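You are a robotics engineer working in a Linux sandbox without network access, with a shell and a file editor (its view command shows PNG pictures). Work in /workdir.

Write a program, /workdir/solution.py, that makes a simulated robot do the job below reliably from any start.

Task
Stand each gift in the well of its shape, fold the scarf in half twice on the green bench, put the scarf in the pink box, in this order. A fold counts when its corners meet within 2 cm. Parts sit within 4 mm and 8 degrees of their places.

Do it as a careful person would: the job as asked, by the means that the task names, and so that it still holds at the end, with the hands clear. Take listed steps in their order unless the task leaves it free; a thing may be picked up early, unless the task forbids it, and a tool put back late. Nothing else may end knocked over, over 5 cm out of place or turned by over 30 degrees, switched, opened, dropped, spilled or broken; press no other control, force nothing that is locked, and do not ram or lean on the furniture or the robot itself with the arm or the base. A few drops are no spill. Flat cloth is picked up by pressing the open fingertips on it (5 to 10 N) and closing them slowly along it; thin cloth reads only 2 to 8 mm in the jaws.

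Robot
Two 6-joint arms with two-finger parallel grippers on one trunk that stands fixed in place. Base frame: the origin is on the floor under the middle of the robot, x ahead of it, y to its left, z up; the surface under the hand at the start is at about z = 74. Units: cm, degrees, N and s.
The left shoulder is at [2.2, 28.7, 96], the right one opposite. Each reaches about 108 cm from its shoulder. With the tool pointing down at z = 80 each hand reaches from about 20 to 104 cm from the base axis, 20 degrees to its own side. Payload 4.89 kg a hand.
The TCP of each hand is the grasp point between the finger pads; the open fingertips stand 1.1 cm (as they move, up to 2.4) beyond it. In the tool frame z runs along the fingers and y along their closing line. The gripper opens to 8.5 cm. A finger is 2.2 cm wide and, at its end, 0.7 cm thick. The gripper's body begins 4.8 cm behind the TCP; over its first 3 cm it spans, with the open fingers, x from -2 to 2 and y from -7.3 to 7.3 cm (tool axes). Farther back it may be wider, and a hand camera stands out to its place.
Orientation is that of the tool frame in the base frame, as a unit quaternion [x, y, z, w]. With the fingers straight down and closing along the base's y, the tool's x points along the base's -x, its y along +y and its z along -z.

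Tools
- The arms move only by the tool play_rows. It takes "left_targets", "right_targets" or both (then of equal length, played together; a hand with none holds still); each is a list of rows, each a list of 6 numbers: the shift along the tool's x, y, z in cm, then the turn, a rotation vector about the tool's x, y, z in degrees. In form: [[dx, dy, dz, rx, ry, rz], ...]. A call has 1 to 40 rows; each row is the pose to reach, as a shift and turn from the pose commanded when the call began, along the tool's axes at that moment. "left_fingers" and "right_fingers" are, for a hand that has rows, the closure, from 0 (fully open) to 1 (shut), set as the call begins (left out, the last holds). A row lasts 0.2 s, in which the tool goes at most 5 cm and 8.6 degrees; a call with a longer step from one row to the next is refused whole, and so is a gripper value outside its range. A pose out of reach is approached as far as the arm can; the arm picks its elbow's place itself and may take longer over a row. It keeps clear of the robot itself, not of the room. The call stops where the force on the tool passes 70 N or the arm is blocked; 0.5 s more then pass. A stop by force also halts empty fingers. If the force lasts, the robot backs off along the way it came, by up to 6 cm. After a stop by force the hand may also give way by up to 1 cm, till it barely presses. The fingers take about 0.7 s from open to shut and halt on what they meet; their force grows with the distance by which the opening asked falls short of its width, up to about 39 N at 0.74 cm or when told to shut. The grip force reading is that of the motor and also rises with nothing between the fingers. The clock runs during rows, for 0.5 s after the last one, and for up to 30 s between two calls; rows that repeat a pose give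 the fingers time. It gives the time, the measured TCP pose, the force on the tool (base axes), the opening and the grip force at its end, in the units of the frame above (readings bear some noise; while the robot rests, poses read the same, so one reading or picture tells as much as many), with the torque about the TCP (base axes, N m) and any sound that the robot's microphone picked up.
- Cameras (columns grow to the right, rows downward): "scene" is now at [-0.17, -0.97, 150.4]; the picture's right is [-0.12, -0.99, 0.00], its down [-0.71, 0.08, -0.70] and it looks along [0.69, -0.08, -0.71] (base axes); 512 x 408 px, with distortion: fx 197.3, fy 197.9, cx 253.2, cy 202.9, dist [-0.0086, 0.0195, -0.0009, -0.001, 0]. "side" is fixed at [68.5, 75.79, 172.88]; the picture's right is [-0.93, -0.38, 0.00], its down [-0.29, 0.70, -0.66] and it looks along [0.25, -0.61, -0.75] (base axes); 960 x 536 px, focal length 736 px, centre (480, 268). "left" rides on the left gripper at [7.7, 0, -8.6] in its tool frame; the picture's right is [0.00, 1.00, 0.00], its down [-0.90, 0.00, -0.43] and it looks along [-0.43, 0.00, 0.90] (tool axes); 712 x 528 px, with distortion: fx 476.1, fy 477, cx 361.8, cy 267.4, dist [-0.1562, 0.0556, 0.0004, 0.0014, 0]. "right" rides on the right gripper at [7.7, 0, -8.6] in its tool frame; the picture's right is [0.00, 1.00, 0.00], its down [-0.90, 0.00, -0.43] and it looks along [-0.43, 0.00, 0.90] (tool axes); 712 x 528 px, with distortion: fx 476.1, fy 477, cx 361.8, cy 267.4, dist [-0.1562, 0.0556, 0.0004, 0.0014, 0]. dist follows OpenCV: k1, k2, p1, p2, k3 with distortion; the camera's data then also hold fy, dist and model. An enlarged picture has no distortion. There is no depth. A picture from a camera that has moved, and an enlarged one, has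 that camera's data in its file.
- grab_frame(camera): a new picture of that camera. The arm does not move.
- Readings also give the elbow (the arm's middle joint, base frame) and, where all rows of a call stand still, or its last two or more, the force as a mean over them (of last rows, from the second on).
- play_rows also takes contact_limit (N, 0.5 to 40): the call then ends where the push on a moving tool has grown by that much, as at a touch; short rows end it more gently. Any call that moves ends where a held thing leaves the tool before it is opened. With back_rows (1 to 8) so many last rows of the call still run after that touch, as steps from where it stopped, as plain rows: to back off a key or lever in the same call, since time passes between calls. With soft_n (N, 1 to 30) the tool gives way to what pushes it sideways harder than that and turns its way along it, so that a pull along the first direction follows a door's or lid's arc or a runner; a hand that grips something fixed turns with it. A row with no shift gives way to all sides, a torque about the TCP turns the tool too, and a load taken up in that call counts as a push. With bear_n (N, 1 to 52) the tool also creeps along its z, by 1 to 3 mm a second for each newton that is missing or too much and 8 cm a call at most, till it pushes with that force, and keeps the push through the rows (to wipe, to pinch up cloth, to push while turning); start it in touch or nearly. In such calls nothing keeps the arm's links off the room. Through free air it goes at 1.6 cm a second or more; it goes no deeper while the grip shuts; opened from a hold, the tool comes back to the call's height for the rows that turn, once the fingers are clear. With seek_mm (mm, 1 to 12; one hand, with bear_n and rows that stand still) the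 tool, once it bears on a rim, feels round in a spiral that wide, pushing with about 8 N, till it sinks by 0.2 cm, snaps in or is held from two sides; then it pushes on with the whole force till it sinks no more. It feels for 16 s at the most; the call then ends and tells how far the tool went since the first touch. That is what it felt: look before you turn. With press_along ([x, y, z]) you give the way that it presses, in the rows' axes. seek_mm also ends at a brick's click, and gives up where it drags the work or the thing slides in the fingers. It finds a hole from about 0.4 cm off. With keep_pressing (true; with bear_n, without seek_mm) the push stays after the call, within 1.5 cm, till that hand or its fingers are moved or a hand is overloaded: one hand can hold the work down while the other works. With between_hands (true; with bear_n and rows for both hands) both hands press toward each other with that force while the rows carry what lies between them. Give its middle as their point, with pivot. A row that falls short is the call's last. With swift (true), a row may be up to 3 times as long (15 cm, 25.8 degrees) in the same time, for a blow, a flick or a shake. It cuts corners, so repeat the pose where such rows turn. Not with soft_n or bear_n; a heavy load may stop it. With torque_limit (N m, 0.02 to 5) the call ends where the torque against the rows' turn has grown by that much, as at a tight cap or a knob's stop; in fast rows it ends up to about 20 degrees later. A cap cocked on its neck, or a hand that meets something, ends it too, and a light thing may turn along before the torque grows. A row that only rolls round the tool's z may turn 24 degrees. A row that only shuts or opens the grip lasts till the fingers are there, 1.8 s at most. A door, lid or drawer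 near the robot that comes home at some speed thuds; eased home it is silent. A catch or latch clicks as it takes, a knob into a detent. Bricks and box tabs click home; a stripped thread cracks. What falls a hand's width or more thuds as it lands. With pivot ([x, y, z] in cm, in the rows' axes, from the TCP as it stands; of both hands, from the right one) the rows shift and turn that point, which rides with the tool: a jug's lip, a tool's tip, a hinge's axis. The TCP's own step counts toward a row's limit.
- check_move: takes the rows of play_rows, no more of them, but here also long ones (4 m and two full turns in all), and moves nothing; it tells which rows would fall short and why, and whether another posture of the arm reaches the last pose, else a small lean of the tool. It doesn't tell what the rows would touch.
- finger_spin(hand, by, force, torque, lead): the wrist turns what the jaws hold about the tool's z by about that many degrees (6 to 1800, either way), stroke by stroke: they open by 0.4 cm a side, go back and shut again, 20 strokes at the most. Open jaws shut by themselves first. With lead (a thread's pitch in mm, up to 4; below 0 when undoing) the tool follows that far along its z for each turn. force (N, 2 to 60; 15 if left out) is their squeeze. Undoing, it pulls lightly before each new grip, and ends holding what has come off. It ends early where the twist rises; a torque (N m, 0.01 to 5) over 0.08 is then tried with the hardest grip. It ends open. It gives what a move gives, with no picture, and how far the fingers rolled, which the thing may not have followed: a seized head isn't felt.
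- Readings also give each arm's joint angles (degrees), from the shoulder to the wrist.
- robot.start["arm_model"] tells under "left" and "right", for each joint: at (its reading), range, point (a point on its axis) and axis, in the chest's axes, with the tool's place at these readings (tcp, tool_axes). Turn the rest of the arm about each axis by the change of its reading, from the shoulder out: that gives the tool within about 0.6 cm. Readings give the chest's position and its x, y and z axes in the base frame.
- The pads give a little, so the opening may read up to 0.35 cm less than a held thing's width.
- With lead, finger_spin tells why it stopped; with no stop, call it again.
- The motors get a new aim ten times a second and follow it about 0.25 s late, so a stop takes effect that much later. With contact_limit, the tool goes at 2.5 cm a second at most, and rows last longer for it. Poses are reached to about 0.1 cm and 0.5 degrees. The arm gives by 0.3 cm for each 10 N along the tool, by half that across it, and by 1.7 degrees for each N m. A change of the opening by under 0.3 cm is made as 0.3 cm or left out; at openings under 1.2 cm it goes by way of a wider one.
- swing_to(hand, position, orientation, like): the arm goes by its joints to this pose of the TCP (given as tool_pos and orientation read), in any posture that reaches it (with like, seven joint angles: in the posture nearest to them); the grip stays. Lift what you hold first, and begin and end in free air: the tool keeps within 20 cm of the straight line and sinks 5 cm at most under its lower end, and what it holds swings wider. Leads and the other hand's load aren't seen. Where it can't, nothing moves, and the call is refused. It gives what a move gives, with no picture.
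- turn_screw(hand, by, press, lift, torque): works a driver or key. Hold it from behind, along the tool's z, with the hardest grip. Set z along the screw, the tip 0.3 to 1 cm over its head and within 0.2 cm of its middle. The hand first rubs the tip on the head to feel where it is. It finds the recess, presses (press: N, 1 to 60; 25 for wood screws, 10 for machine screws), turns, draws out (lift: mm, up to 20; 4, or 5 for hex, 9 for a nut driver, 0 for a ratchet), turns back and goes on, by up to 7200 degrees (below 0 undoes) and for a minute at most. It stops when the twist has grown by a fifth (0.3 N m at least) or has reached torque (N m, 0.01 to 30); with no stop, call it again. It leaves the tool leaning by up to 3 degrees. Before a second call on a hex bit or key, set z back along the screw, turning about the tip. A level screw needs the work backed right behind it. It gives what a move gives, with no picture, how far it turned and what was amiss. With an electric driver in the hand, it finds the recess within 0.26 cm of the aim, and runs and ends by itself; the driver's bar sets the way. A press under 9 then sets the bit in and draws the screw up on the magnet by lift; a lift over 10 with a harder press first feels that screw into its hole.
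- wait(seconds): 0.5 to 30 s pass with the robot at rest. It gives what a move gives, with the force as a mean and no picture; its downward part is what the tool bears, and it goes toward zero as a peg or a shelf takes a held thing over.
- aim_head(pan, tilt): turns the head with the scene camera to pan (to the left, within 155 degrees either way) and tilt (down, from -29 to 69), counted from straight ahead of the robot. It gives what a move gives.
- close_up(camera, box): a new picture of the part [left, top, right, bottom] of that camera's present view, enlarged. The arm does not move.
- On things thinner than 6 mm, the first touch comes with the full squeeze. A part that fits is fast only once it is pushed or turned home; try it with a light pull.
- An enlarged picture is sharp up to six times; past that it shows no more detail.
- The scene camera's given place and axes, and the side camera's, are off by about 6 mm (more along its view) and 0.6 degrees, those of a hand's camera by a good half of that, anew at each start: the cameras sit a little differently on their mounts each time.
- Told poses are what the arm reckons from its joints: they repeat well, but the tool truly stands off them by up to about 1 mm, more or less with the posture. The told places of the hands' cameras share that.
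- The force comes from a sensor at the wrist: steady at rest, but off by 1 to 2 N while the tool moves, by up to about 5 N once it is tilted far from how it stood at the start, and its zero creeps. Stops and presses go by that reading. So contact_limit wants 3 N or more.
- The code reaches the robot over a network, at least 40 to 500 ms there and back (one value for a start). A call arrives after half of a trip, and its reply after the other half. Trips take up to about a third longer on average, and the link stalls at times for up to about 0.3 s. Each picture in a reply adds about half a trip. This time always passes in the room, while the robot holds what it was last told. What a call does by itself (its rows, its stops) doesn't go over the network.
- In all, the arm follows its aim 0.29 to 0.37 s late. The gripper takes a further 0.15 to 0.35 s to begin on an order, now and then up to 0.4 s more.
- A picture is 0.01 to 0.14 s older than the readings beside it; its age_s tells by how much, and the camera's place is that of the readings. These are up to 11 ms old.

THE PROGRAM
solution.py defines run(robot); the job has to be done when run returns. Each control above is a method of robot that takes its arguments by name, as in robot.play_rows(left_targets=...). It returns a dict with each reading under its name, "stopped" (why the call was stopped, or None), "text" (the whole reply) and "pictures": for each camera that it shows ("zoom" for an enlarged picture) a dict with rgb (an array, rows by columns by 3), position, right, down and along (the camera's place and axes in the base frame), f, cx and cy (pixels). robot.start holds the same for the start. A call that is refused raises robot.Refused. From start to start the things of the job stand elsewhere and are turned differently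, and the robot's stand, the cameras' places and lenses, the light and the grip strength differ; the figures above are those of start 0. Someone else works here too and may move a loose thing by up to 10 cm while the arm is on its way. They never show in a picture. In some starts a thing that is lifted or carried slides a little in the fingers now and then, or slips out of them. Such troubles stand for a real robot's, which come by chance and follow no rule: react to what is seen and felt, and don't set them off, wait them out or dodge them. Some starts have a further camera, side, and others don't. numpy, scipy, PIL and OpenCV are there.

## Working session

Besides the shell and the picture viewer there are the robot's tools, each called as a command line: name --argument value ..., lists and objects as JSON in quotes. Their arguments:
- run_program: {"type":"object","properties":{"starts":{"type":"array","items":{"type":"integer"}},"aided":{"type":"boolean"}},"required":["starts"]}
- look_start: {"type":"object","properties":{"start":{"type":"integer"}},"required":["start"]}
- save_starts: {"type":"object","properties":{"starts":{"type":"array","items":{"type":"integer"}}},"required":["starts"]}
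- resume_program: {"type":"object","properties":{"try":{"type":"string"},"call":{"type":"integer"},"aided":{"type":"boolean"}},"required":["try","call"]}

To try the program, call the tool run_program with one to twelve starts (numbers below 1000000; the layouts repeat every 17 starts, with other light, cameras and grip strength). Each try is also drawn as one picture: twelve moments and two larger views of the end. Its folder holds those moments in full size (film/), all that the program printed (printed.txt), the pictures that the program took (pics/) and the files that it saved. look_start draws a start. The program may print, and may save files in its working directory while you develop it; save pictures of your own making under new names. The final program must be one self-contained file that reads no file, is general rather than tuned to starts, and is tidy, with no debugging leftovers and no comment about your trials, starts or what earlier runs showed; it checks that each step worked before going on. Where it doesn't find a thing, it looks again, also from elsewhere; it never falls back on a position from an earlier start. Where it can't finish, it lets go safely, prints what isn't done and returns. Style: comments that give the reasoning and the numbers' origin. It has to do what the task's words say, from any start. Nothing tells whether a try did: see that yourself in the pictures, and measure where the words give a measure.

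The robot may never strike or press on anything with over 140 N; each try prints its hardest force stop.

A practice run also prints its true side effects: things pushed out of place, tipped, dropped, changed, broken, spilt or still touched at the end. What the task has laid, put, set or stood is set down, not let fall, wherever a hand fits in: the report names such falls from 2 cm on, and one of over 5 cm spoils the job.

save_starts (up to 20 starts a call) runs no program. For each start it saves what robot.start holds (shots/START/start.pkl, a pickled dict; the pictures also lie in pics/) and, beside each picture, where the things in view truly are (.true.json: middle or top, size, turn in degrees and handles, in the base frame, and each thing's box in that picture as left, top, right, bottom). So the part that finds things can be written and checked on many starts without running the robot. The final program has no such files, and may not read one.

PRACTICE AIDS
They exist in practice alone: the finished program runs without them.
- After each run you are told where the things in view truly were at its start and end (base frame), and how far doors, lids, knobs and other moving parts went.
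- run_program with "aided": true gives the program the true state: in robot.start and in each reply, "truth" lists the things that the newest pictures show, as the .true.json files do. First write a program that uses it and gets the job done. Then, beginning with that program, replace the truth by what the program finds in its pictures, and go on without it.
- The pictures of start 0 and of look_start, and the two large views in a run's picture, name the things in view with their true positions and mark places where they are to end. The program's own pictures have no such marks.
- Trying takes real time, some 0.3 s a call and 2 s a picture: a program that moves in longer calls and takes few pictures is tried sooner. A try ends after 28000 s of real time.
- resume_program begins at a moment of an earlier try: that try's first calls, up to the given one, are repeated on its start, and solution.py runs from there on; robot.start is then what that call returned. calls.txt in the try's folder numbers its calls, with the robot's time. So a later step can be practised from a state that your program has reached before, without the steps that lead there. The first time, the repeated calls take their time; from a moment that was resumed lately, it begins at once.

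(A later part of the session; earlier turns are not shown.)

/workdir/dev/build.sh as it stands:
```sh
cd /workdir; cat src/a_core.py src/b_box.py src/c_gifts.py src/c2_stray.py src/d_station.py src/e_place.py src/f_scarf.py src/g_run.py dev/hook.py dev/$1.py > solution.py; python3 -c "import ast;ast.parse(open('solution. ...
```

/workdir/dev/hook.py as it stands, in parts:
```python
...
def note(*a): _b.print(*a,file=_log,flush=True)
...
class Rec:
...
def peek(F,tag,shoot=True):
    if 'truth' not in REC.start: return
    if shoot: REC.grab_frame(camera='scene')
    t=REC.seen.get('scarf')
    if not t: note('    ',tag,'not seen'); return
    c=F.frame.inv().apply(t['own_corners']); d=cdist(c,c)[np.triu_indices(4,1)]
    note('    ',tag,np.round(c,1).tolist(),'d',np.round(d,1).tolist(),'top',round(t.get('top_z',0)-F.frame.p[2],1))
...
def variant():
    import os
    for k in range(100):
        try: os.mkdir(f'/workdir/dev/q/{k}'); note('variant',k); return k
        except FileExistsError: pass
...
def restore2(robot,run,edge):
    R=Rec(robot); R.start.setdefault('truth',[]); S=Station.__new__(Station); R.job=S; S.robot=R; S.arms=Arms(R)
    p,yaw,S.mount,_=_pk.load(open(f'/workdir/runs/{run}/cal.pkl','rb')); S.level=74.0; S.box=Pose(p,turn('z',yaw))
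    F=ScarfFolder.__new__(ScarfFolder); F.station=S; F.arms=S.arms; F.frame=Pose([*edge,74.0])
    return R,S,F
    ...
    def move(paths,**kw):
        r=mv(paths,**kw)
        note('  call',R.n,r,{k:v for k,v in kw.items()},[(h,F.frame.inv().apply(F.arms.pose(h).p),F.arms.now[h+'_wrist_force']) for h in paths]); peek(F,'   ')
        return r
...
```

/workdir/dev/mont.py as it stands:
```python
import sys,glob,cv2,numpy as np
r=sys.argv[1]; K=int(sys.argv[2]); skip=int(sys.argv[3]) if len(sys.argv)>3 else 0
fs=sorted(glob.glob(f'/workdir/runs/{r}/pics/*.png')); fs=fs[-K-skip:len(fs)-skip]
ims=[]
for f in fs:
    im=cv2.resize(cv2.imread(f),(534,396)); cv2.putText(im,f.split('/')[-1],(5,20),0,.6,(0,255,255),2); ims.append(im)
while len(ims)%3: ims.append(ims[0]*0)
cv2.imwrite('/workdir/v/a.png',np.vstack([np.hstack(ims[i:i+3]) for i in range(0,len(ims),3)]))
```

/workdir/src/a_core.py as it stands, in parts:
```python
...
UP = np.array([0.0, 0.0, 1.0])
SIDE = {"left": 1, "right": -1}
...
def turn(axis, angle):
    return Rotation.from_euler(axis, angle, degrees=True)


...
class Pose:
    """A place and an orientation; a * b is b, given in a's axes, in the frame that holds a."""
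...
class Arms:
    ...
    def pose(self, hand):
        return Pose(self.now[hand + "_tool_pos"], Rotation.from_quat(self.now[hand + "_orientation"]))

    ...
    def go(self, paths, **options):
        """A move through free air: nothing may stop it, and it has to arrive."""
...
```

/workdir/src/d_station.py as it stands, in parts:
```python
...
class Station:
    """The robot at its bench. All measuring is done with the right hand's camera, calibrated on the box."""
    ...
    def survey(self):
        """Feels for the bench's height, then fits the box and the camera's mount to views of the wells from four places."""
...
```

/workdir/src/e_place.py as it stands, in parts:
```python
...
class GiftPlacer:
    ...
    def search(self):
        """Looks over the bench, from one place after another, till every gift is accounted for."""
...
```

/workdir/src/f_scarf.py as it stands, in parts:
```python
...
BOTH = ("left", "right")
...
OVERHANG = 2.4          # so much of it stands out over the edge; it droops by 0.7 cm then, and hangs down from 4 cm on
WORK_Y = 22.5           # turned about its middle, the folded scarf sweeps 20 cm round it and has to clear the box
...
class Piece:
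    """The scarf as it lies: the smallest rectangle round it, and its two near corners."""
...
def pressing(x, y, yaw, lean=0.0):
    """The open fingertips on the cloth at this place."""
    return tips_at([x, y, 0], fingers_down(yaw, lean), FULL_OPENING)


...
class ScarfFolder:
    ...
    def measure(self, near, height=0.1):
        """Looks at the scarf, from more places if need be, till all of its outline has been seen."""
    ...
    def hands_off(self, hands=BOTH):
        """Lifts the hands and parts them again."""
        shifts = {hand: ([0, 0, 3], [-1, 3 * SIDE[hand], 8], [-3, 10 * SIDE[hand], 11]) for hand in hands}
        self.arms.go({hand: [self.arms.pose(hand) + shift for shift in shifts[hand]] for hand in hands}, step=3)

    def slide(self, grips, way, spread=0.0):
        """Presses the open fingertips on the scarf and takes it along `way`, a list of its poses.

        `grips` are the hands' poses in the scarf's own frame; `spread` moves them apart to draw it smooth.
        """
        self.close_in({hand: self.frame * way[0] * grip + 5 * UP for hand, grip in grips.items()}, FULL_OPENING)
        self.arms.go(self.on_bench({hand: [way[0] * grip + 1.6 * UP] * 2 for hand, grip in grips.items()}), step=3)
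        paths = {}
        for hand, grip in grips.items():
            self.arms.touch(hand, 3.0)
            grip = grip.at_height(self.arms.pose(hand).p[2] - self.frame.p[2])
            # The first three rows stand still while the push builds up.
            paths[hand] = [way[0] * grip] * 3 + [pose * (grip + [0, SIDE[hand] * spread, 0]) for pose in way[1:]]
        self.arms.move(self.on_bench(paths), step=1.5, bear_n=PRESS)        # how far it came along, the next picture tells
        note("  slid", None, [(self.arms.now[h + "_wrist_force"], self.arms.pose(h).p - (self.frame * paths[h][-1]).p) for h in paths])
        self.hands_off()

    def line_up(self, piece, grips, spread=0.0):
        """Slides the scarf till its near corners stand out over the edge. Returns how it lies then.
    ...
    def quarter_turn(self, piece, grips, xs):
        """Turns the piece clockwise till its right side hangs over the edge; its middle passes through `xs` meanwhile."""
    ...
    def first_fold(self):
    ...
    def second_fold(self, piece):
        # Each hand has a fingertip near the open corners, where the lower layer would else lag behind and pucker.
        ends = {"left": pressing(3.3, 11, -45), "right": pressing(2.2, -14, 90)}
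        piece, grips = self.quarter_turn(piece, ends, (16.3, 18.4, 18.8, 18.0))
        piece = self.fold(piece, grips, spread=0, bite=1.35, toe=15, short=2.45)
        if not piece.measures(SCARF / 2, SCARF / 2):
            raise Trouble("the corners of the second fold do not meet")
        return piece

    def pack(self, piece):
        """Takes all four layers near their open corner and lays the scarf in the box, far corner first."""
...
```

```bash
cd /workdir; cat runs/078_*/log.txt | cut -c1-200; python3 dev/mont.py 078_start3019 30 >/dev/null;  python3 - <<'E'
import glob,cv2,numpy as np
r=sorted(glob.glob('/workdir/runs/078_*/pics/*_right.png'))[-9:]
ims=[cv2.resize(cv2.imread(f),(534,396)) for f in r]
while len(ims)%3: ims.append(ims[0]*0)
cv2.imwrite('/workdir/v/a.png',np.vstack([np.hstack(ims[i:i+3]) for i in range(0,len(ims),3)]))
E
```

```text
     start [[33.6, 14.0, 0.1], [-1.9, 13.6, -0.3], [-0.2, 12.4, 0.0], [33.8, 13.8, 0.0]] d [35.5, 33.8, 0.3, 2.0, 35.7, 34.0] top 1.5
  piece [15.63 22.14] 1.9 36.05 17.99 near [-2.56 29.52] [-1.8  12.57] views 3
     true [[33.6, 14.0, 0.1], [-1.9, 13.6, -0.3], [-0.2, 12.4, 0.0], [33.8, 13.8, 0.0]] d [35.5, 33.8, 0.3, 2.0, 35.7, 34.0] top 1.5
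  slid None [([1.6, -1.9, 5.7], array([ 0.11, -0.06, -0.05])), ([0.7, -4.2, 8.4], array([ 0.14, -0.2 , -0.07]))]
  piece [14.55 20.72] 0.0 36.45 18.6 near [-3.68 28.82] [-3.07 12.93] views 2
     true [[31.4, 11.4, 0.0], [-3.3, 12.8, -1.8], [-1.1, 12.2, -0.3], [32.7, 13.4, 0.0]] d [34.8, 32.5, 2.5, 2.7, 36.1, 33.8] top 1.6
  slid None [([-3.3, -2.3, 6.1], array([-0.02, -0.12, -0.03])), ([-1.9, -3.8, 9.8], array([ 0.05, -0.1 , -0.06]))]
  piece [15.34 21.68] -2.5 36.58 18.62 near [-2.46 30.3 ] [-2.86 14.18] views 2
     true [[32.1, 11.6, 0.0], [-3.0, 14.2, -0.8], [-0.8, 13.8, 0.0], [33.3, 13.8, 0.0]] d [35.2, 33.0, 2.4, 2.4, 36.3, 34.1] top 1.6
     under [[32.1, 11.8, 0.0], [-3.0, 14.4, 0.3], [-0.6, 13.6, 0.0], [33.3, 13.8, 0.0]] d [35.2, 32.7, 2.3, 2.6, 36.3, 33.9] top 1.5
     lifted [[32.1, 11.8, 0.0], [-3.0, 14.4, 1.2], [-0.5, 13.6, 0.0], [33.3, 13.8, 0.0]] d [35.2, 32.6, 2.3, 2.9, 36.3, 33.8] top 1.6
  hem [(0.17, [0.5, 0.3, 0.4], array([ 0.02,  0.04, -0.04])), (0.17, [-0.1, 1.3, -0.7], array([-0.03,  0.01, -0.05]))]
     gripped [[32.0, 11.6, 0.0], [-2.7, 14.2, 1.2], [-0.9, 13.8, -0.4], [33.3, 13.6, 0.0]] d [34.8, 33.0, 2.5, 2.5, 36.0, 34.2] top 1.5
  far corner [20.31 14.18  0.1 ] [20.74 14.18  0.1 ] 2.0454084888872286 12.222256872167389
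     top [[19.0, 12.2, 0.0], [3.9, 14.4, 15.0], [-3.1, 20.2, 5.8], [20.6, 14.8, 0.0]] d [21.4, 24.2, 3.0, 12.9, 22.5, 25.0] top 15.0
     over [[19.6, 12.2, 0.0], [18.6, 12.2, 4.5], [8.5, 15.8, 2.5], [20.7, 14.8, 0.0]] d [4.6, 11.9, 2.7, 10.9, 5.6, 12.5] top 4.5
  piece [12.4 21.5] -0.9 18.86 19.06 near [ 4.43 29.29] [ 2.88 12.22] views 1
     true [[19.6, 12.2, 0.0], [20.5, 12.0, 0.0], [16.8, 11.4, 0.1], [20.7, 14.8, 0.0]] d [0.9, 2.9, 2.7, 3.7, 2.8, 5.2] top 5.5
True
  slid None [([2.7, -0.6, 6.8], array([ 0.25, -0.17, -0.08]))]
  piece [ 6.66 22.78] 4.8 19.08 18.06 near [-3.16 31.  ] [-2.02 13.53] views 1
     true [[-1.7, 14.4, 0.3], [-2.0, 13.4, 0.3], [-3.0, 17.4, 0.0], [0.7, 13.8, 0.0]] d [0.9, 3.3, 2.5, 4.0, 2.7, 5.2] top 5.4
TURNED 543.7 77
  sight [ 84.43 -23.5   74.  ] 0 0.68
  slid None [([0.3, 0.1, 5.5], array([ 0.04,  0.02, -0.03]))]
  piece [ 6.91 22.53] 2.1 19.13 17.96 near [-2.58 31.12] [-2.11 13.7 ] views 1
     true [[-1.6, 14.4, -0.8], [-2.2, 13.6, -0.1], [-3.1, 17.6, -0.2], [0.5, 13.8, 0.0]] d [1.3, 3.5, 2.4, 4.1, 2.7, 5.2] top 5.4
     under [[-1.6, 14.4, -0.8], [-2.2, 13.6, -0.1], [-3.0, 17.6, 0.0], [0.5, 13.8, 0.0]] d [1.3, 3.5, 2.4, 4.1, 2.7, 5.2] top 5.4
     lifted [[-1.9, 14.4, 0.2], [-2.2, 13.6, 0.2], [-3.0, 17.6, 1.1], [0.5, 13.8, 0.0]] d [0.9, 3.5, 2.5, 4.2, 2.7, 5.4] top 5.4
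  hem [(0.19, [1.4, 1.6, 2.6], array([0.07, 0.01, 0.17]))]
     gripped [[-1.5, 14.6, 1.5], [-1.9, 13.6, 1.8], [-2.6, 17.8, 2.2], [0.4, 13.8, 0.0]] d [1.0, 3.5, 2.5, 4.2, 2.9, 5.5] top 5.3
     hang [[6.1, 19.4, 26.9], [6.4, 19.0, 27.7], [4.3, 22.4, 26.2], [-3.7, 14.0, -0.7]] d [0.9, 3.6, 29.8, 4.2, 30.6, 29.3] top 27.7
     laid [[33.7, -18.6, 4.3], [34.6, -18.8, 4.8], [30.6, -19.2, 5.5], [7.1, -0.5, 0.4]] d [1.0, 3.4, 32.4, 4.1, 33.3, 30.4] top 5.8
  piece [ 21.27 -10.63] -9.1 30.25 18.14 near [ 8.28 -0.07] [15.13 -9.79] views 1
     true [[33.2, -20.8, 0.4], [33.9, -21.4, 0.4], [29.4, -21.5, 0.5], [7.1, -0.8, 0.4]] d [0.9, 3.9, 32.9, 4.5, 33.8, 30.5] top 5.8
  in box [21.37 12.91  0.4 ]
```

View /workdir/v/a.png

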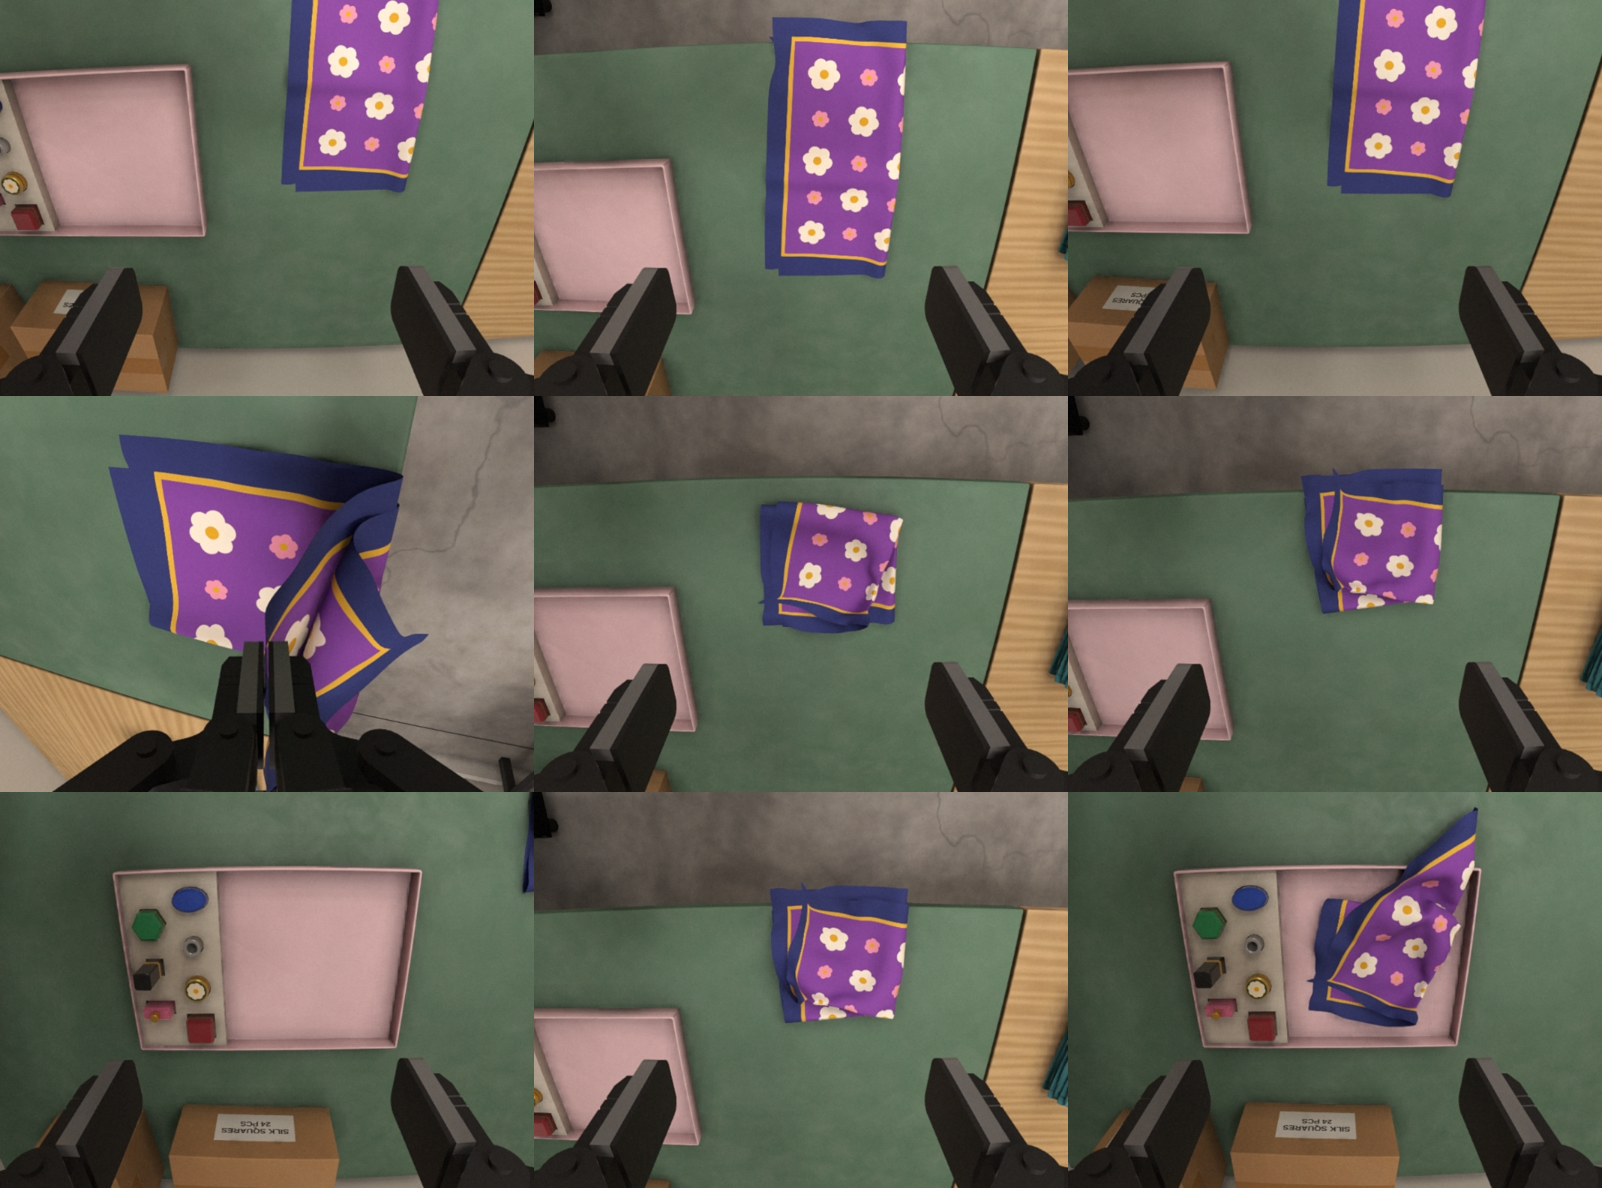

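```bash
cd /workdir; cat > dev/g22.py <<'E'
def run(robot):
    R,S,F=restore2(robot,'072_start3019',(57.6,-5.15)); peek(F,'start')
    ends = {"left": pressing(3.3, 11, -45), "right": pressing(2.2, -14, 90)}
    turned = {hand: Pose([18, 0, 0], turn("z", -90)) * grip for hand, grip in ends.items()}
    piece=F.measure(np.array([18,22.5,0]))
    def off(hands=BOTH):
        p0={h:F.arms.pose(h) for h in hands}
        for sh in ([0,0,3],[-.5,1.5,5.5],[-1,3,8],[-2,6.5,9.5],[-3,10,11]):
            F.arms.move({h:[p0[h]+np.multiply(sh,[1,SIDE[h],1])] for h in hands},step=3.1)
            R.grab_frame(camera='right'); R.grab_frame(camera='left'); peek(F,'up %s'%sh)
    F.hands_off=off
    F.slide(turned,[piece.hem,Pose([-OVERHANG, WORK_Y, 0])])
E
sh dev/build.sh g22
```

```text
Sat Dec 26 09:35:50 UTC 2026
```

resume_program --try "072_start3019" --call 266 --aided true

```text
start 3019: the program ran to its end; ended at 445 s after 39 calls; force stops 0; side effects: none; picture: runs/079_start3019/film.png
truly, at the start (base frame, cm): ring box middle [61.2, -0.5, 75.5], turned 143.0 degrees; scent bottle middle [61.1, -33.9, 76.2], turned -116.0 degrees; pill box middle [64.8, -16.1, 75.2], turned -84.0 degrees; lipstick case middle [84.1, -49.4, 77.2], turned -84.0 degrees; scarf ring middle [65.1, -22.4, 75.2], turned -97.0 degrees; brooch box middle [73.0, -52.2, 75.4], turned -157.0 degrees; locket box middle [67.2, -31.1, 75.3], turned -58.0 degrees; scarf middle [85.4, 20.4, 74.1], its own corners [[65.2, 35.3, 74.0], [69.9, 0.5, 74.0], [105.6, 5.2, 74.0], [100.9, 40.3, 74.0]], 100% lying open; green bench top [92.7, -17.5, 74.0], turned -90.0 degrees; pink box top [84.0, -17.5, 74.4], turned -90.0 degrees; pink box middle [84.0, -23.5, 75.5],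 turned -90.0 degrees
truly, at the end (base frame, cm): ring box middle [92.8, -32.8, 76.7], turned 180.0 degrees; scent bottle middle [89.9, -38.3, 77.3], turned 90.0 degrees; pill box middle [86.8, -32.8, 76.4], turned -84.0 degrees; lipstick case middle [83.9, -38.3, 78.4], turned -90.0 degrees; scarf ring middle [81.1, -32.9, 76.4], turned -97.0 degrees; brooch box middle [78.3, -38.2, 76.5], turned 90.0 degrees; locket box middle [75.3, -32.8, 76.5], turned -87.0 degrees; scarf middle [73.2, 17.1, 74.1], its own corners [[90.8, 8.7, 74.1], [55.3, 9.5, 73.6], [57.2, 8.2, 74.0], [91.0, 8.5, 74.0]], 49% lying open; green bench top [92.7, -17.5, 74.0], turned -90.0 degrees; pink box top [84.0, -17.5, 74.4], turned -90.0 degrees; folded teal t-shirt middle [78.6, 62.9, 79.2], turned -91.0 degrees; folded teal t-shirt middle [79.2, 62.7, 75.0], turned -89.0 degrees
```

```bash
cd /workdir; cat runs/079_*/log.txt; python3 - <<'E'
import glob,cv2,numpy as np
r=sorted(glob.glob('/workdir/runs/079_*/pics/*_right.png'))[-5:]; l=sorted(glob.glob('/workdir/runs/079_*/pics/*_left.png'))[-5:]
ims=[cv2.resize(cv2.imread(f),(400,297)) for f in r[:4]+l[:4]]
cv2.imwrite('/workdir/v/a.png',np.vstack([np.hstack(ims[i:i+4]) for i in range(0,8,4)]))
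E
```

```text
     start [[33.6, 14.0, 0.1], [-1.9, 13.6, -0.3], [-0.2, 12.4, 0.0], [33.8, 13.8, 0.0]] d [35.5, 33.8, 0.3, 2.0, 35.7, 34.0] top 1.5
  piece [15.63 22.13] 1.9 36.04 17.99 near [-2.56 29.52] [-1.8  12.57] views 3
     true [[33.6, 14.0, 0.1], [-1.9, 13.6, -0.3], [-0.2, 12.4, 0.0], [33.8, 13.8, 0.0]] d [35.5, 33.8, 0.3, 2.0, 35.7, 34.0] top 1.5
  slid None [([1.3, -1.0, 6.3], array([ 0.1 , -0.04, -0.05])), ([1.0, -4.0, 8.3], array([ 0.13, -0.18, -0.08]))]
     up [0, 0, 3] [[33.2, 13.8, 0.1], [-2.3, 14.6, -0.4], [-0.4, 13.4, 0.0], [33.4, 13.6, 0.0]] d [35.5, 33.6, 0.3, 2.3, 35.7, 33.8] top 1.5
     up [-0.5, 1.5, 5.5] [[33.2, 13.8, 0.1], [-2.3, 14.6, -0.4], [-0.4, 13.4, 0.0], [33.4, 13.6, 0.0]] d [35.5, 33.6, 0.3, 2.3, 35.7, 33.8] top 1.5
     up [-1, 3, 8] [[33.2, 13.8, 0.1], [-2.3, 14.6, -0.4], [-0.4, 13.4, 0.0], [33.4, 13.6, 0.0]] d [35.5, 33.6, 0.3, 2.3, 35.7, 33.8] top 1.5
     up [-2, 6.5, 9.5] [[33.2, 13.8, 0.1], [-2.3, 14.6, -0.4], [-0.4, 13.4, 0.0], [33.4, 13.6, 0.0]] d [35.5, 33.6, 0.3, 2.3, 35.7, 33.8] top 1.5
     up [-3, 10, 11] [[33.2, 13.8, 0.1], [-2.3, 14.6, -0.4], [-0.4, 13.4, 0.0], [33.4, 13.6, 0.0]] d [35.5, 33.6, 0.3, 2.3, 35.7, 33.8] top 1.5
```

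View /workdir/v/a.png

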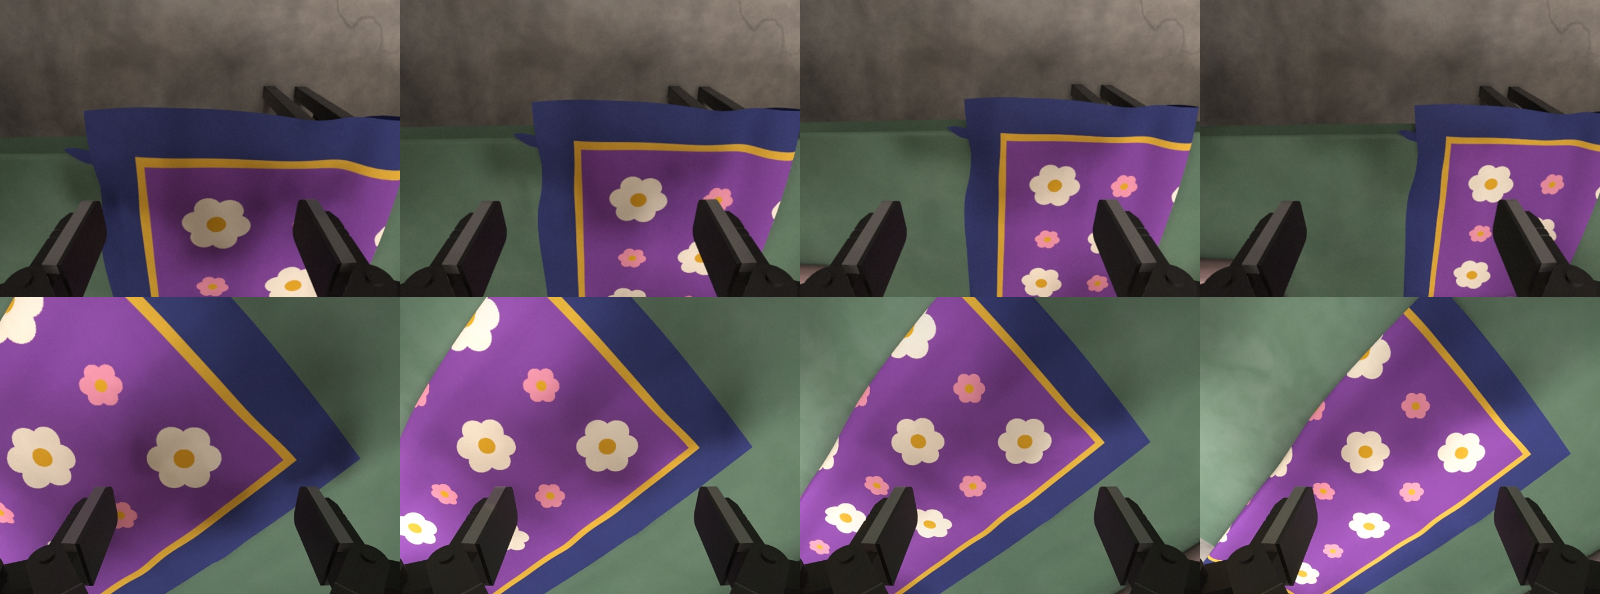

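```bash
cd /workdir; python3 - <<'E'
def sub(f,a,b):
    f='src/'+f; s=open(f).read(); assert s.count(a)==1,(f,a,s.count(a)); open(f,'w').write(s.replace(a,b))
sub('f_scarf.py','''        """Lifts the hands and parts them again."""
        shifts = {hand: ([0, 0, 3], [-1, 3 * SIDE[hand], 8], [-3, 10 * SIDE[hand], 11]) for hand in hands}
''','''        """Lifts the hands and parts them again. They halt in between, as the cloth may else be swept along."""
        self.arms.go({hand: [self.arms.pose(hand) + 2 * UP] for hand in hands}, step=1)
        shifts = {hand: ([0, 0, 1.5], [-1, 3 * SIDE[hand], 6], [-3, 10 * SIDE[hand], 9]) for hand in hands}
''')
E
rm -rf dev/q/*; cat > dev/g23.py <<'E'
def run(robot):
    R,S,F=restore2(robot,'072_start3019',(57.6,-5.15)); peek(F,'start')
    piece=Piece.__new__(Piece); piece.pose=Pose([10.88,22.53,0]); piece.width=36.0; piece.depth=18.0
    v=variant()
    ends = {"left": pressing(3.3, 11, -45), "right": pressing(2.2, -14, 90)}
    piece, grips = F.quarter_turn(piece, ends, (16.3, 18.4, 18.8, 18.0))
E
sh dev/build.sh g23; sed -n 240,256p runs/072_start3019/calls.txt
```

```text
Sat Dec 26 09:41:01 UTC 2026
240 357.2 s play_rows
241 359.9 s play_rows
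242 362.1 s play_rows
243 365.9 s play_rows
244 366.1 s check_move
245 369.9 s play_rows
246 370.1 s grab_frame
247 374.2 s play_rows
248 377.3 s play_rows
249 378.9 s play_rows
250 380.3 s play_rows
251 382.6 s play_rows
252 384.8 s play_rows
253 390.6 s play_rows
254 392.9 s play_rows
255 397.7 s play_rows
256 397.8 s check_move
```

resume_program --try "072_start3019" --call 246 --aided true

```text
start 3019: the program ran to its end; ended at 409 s after 22 calls; force stops 0; side effects: none; picture: runs/080_start3019/film.png
truly, at the start (base frame, cm): ring box middle [61.2, -0.5, 75.5], turned 143.0 degrees; scent bottle middle [61.1, -33.9, 76.2], turned -116.0 degrees; pill box middle [64.8, -16.1, 75.2], turned -84.0 degrees; lipstick case middle [84.1, -49.4, 77.2], turned -84.0 degrees; scarf ring middle [65.1, -22.4, 75.2], turned -97.0 degrees; brooch box middle [73.0, -52.2, 75.4], turned -157.0 degrees; locket box middle [67.2, -31.1, 75.3], turned -58.0 degrees; scarf middle [85.4, 20.4, 74.1], its own corners [[65.2, 35.3, 74.0], [69.9, 0.5, 74.0], [105.6, 5.2, 74.0], [100.9, 40.3, 74.0]], 100% lying open; green bench top [92.7, -17.5, 74.0], turned -90.0 degrees; pink box top [84.0, -17.5, 74.4], turned -90.0 degrees; pink box middle [84.0, -23.5, 75.5], turned -90.0 degrees
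truly, at the end (base frame, cm): ring box middle [92.8, -32.8, 76.7], turned 180.0 degrees; scent bottle middle [89.9, -38.3, 77.3], turned 90.0 degrees; pill box middle [86.8, -32.8, 76.4], turned -84.0 degrees; lipstick case middle [83.9, -38.3, 78.4], turned -90.0 degrees; scarf ring middle [81.1, -32.9, 76.4], turned -97.0 degrees; brooch box middle [78.3, -38.2, 76.5], turned 90.0 degrees; locket box middle [75.3, -32.8, 76.5], turned -87.0 degrees; scarf middle [73.1, 17.1, 74.1], its own corners [[90.9, 8.7, 74.1], [55.3, 8.5, 73.7], [55.4, 8.2, 73.6], [91.1, 8.5, 74.0]], 51% lying open; green bench top [92.7, -17.5, 74.0], turned -90.0 degrees; pink box top [84.0, -17.5, 74.4], turned -90.0 degrees; folded teal t-shirt middle [78.6, 62.9, 79.2], turned -91.0 degrees; folded teal t-shirt middle [79.4, 62.3, 77.1], turned -89.0 degrees; folded teal t-shirt middle [79.2, 62.7, 75.0], turned -89.0 degrees
truly, parts that move: ink pad lid turns from 0 (shut) to 175 (open) degrees: -0 at the start, -0 to -0 on the way, -0 at the end
```

```bash
cd /workdir; cat runs/080_*/log.txt
```

```text
     start [[19.6, 40.6, 0.1], [19.7, 4.6, 0.1], [19.9, 4.8, 0.0], [19.8, 40.8, 0.0]] d [35.9, 35.8, 0.3, 0.2, 36.1, 36.0] top 0.7
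variant 0
  slid None [([1.6, 2.4, 6.3], array([ 0.11,  0.14, -0.05])), ([1.5, -3.3, 8.7], array([ 0.2 , -0.12, -0.06]))]
  piece [15.39 22.47] 0.7 36.18 18.04 near [-2.66 30.91] [-2.46 13.48] views 3
     true [[33.3, 13.8, 0.1], [-2.3, 13.6, -0.3], [-2.2, 13.4, -0.4], [33.5, 13.6, 0.0]] d [35.6, 35.5, 0.3, 0.3, 35.8, 35.7] top 1.0
```

```bash
cd /workdir; sed -i 's/spread=0, bite=1.35, toe=15, short=2.45/spread=0, bite=1.12, toe=15, short=2.25/' src/f_scarf.py
python3 - <<'E'
def sub(f,a,b):
    f='src/'+f; s=open(f).read(); assert s.count(a)==1,(f,a,s.count(a)); open(f,'w').write(s.replace(a,b))
sub('f_scarf.py','''for h in paths])
        self.hands_off()
''','''for h in paths])
        peek(self, "pressed")
        self.hands_off()
''')
E
cat > dev/g24.py <<'E'
def run(robot):
    R=Rec(robot); S=Station(R); R.job=S; S.survey()
    try:
        F=ScarfFolder(S); p=F.first_fold(); note('FOLD 1',R.n); p=F.second_fold(p); note('FOLD 2',R.n); F.pack(p); note('DONE',R.n)
    except Trouble as e: note('TROUBLE',e,R.n); R.grab_frame(camera='scene')
E
cat > dev/sum3.py <<'E'
import glob,re,sys,numpy as np
np.set_printoptions(precision=1,suppress=True,linewidth=200,sign=' ')
for r in sorted(sum([glob.glob(f'/workdir/runs/{a}_*') for a in sys.argv[1:]],[])):
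    L=open(r+'/log.txt').read().split('\n'); st=0; out=[]; prev=None; extra=[]
    for l in L:
        if l.startswith('FOLD 1'): st=1; out.append('f1 %s%s'%(c[1,:2]-c[2,:2],c[0,:2]-c[3,:2]))
        m=re.match(r'\s+(\w+) (\[\[.*\]\]) d (\[.*\])',l)
        if m:
            c=np.array(eval(m[2]))
            if prev and prev[0]=='pressed' and np.abs(c-prev[1])[:,:2].max()>.6: extra.append('LIFT moved %s'%(c-prev[1])[:,:2].tolist())
            prev=(m[1],c)
            if st==1 and m[1]=='true': out.append('turn %s%s'%(c[1,:2]-c[2,:2],c[0,:2]-c[3,:2])); st=2
            if st==2 and m[1]=='top': out.append('top %s %.1f'%(c[0,:2]-c[3,:2],yaw)); st=3
            if st==3 and m[1]=='true': out.append('f2 %.1f %s'%(max(eval(m[3])),np.round(c[:3,:2]-c[3,:2],1).tolist())); st=4
            last=m
        f=re.match(r'  far corner \[.*?\] \[.*?\] (\S+)',l)
        if f: yaw=float(f[1])
        if l.startswith('DONE'): out.append('end %.1f'%max(eval(last[3])))
        if re.search('TROUBLE|STOP|SOUND|MOVED',l) and 't-shirt' not in l: extra.append(l[:170])
    print(r[-4:],'|'.join(out),'sl',sum(l.startswith('  slid None') for l in L),'h',sum(l.startswith('  hem') for l in L))
    for e in extra: print('       ',e)
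E
sh dev/build.sh g24; python3 dev/sum3.py 064
```

```text
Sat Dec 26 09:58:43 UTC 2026
2040 f1 [-0.4  0. ][-0.3 -0.4]|turn [-0.3  0.4][-0.3  0.2]|top [-0.2  0.2] -1.4|f2 0.7 [[0.3, 0.4], [0.6, 0.4], [0.3, 0.0]]|end 0.6 sl 3 h 3
2042 f1 [ 0.   0.2][-0.5  0.1]|turn [ 0.1  0.1][ 0.1  0.5]|top [ 0.7  0.6] -6.1|f2 1.5 [[1.1, 0.9], [-0.1, 0.0], [0.1, 0.0]]|end 1.7 sl 3 h 3
2044 f1 [ 0.   0.2][-0.4  0. ]|turn [ 0.1  0.1][ 0.   0.4]|top [ 0.7  0.7] -5.9|f2 1.4 [[1.1, 0.9], [0.5, -0.2], [0.6, -0.1]]|end 1.6 sl 4 h 3
2046 f1 [-0.4  0. ][-0.3 -0.3]|turn [-0.2  0.4][-0.3  0.3]|top [-0.2  0.3] 0.0|f2 0.9 [[0.3, 0.6], [0.3, 0.3], [0.0, -0.1]]|end 1.0 sl 3 h 3
           MOVED pill box [67.3, 0.8, 75.2] [68.2, 10.7, 75.2] 0 call 52 pic 10
        TROUBLE the pill box is not where it was seen
2047 f1 [-0.3 -0.1][ 0.  -0.2]|turn [-0.7  0.4][-0.3  0.1]|top [ 0.   0.2] -1.8|f2 0.9 [[0.4, 0.4], [0.6, 0.0], [-0.2, -0.3]]|end 1.2 sl 4 h 3
2048 f1 [-0.5  0. ][-0.2 -0.1]|turn [-0.2  0.6][-0.2  0.3]|top [ 0.1  0.4] -1.4|f2 0.8 [[0.3, 0.6], [-0.2, 0.7], [-0.3, 0.1]]|end 1.0 sl 3 h 3
           MOVED brooch box [61.6, -49.8, 75.4] [64.6, -55.2, 75.4] 0 call 122 pic 23
        TROUBLE the jaws do not read the width of the brooch box
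2050 f1 [-0.3  0. ][-0.3 -0.2]|turn [-0.1  0.4][-0.2  0.2]|top [-0.1  0.3] -0.8|f2 0.6 [[0.2, 0.4], [0.0, 0.6], [-0.1, 0.4]]|end 0.8 sl 3 h 3
2051  sl 0 h 0
        TROUBLE the right hand did not get to [96. -7. 77.] 5
2053 f1 [-0.3  0.1][-0.3 -0.2]|turn [-0.2  0.4][-0.3  0.3]|top [-0.2  0.2] -2.6|f2 0.6 [[0.3, 0.4], [0.2, 0.4], [-0.1, -0.1]]|end 0.9 sl 3 h 3
           STOP call 33 56.8 stopped in row 18 (right hand): the held thing left the tool; the commanded pose is now the measured one
        TROUBLE a move was stopped: stopped in row 18 (right hand): the held thing left the tool; the commanded pose is now the measured one
           MOVED ring box [78.8, -44.0, 77.7] [65.2, -59.9, 75.5] 0 call 62 pic 12
2054 f1 [-0.4 -0.1][-0.1 -0.4]|turn [-0.3  0.5][-0.4  0. ]|top [-0.2  0.1] -3.6|f2 1.0 [[0.4, 0.3], [1.0, 0.2], [0.6, -0.2]]|end 0.9 sl 3 h 3
2056 f1 [-0.5  0. ][-0.3 -0.3]|turn [-0.5  0.6][-0.3  0.4]|top [-0.2  0.4] -1.2|f2 1.2 [[0.3, 0.5], [0.2, 0.4], [-0.5, -0.4]]|end 1.4 sl 3 h 3
        TROUBLE the ring box does not sit in its well
           MOVED locket box [63.4, -40.3, 75.3] [66.2, -34.8, 75.3] 0 call 113 pic 25
        TROUBLE the locket box is not where it was seen
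```

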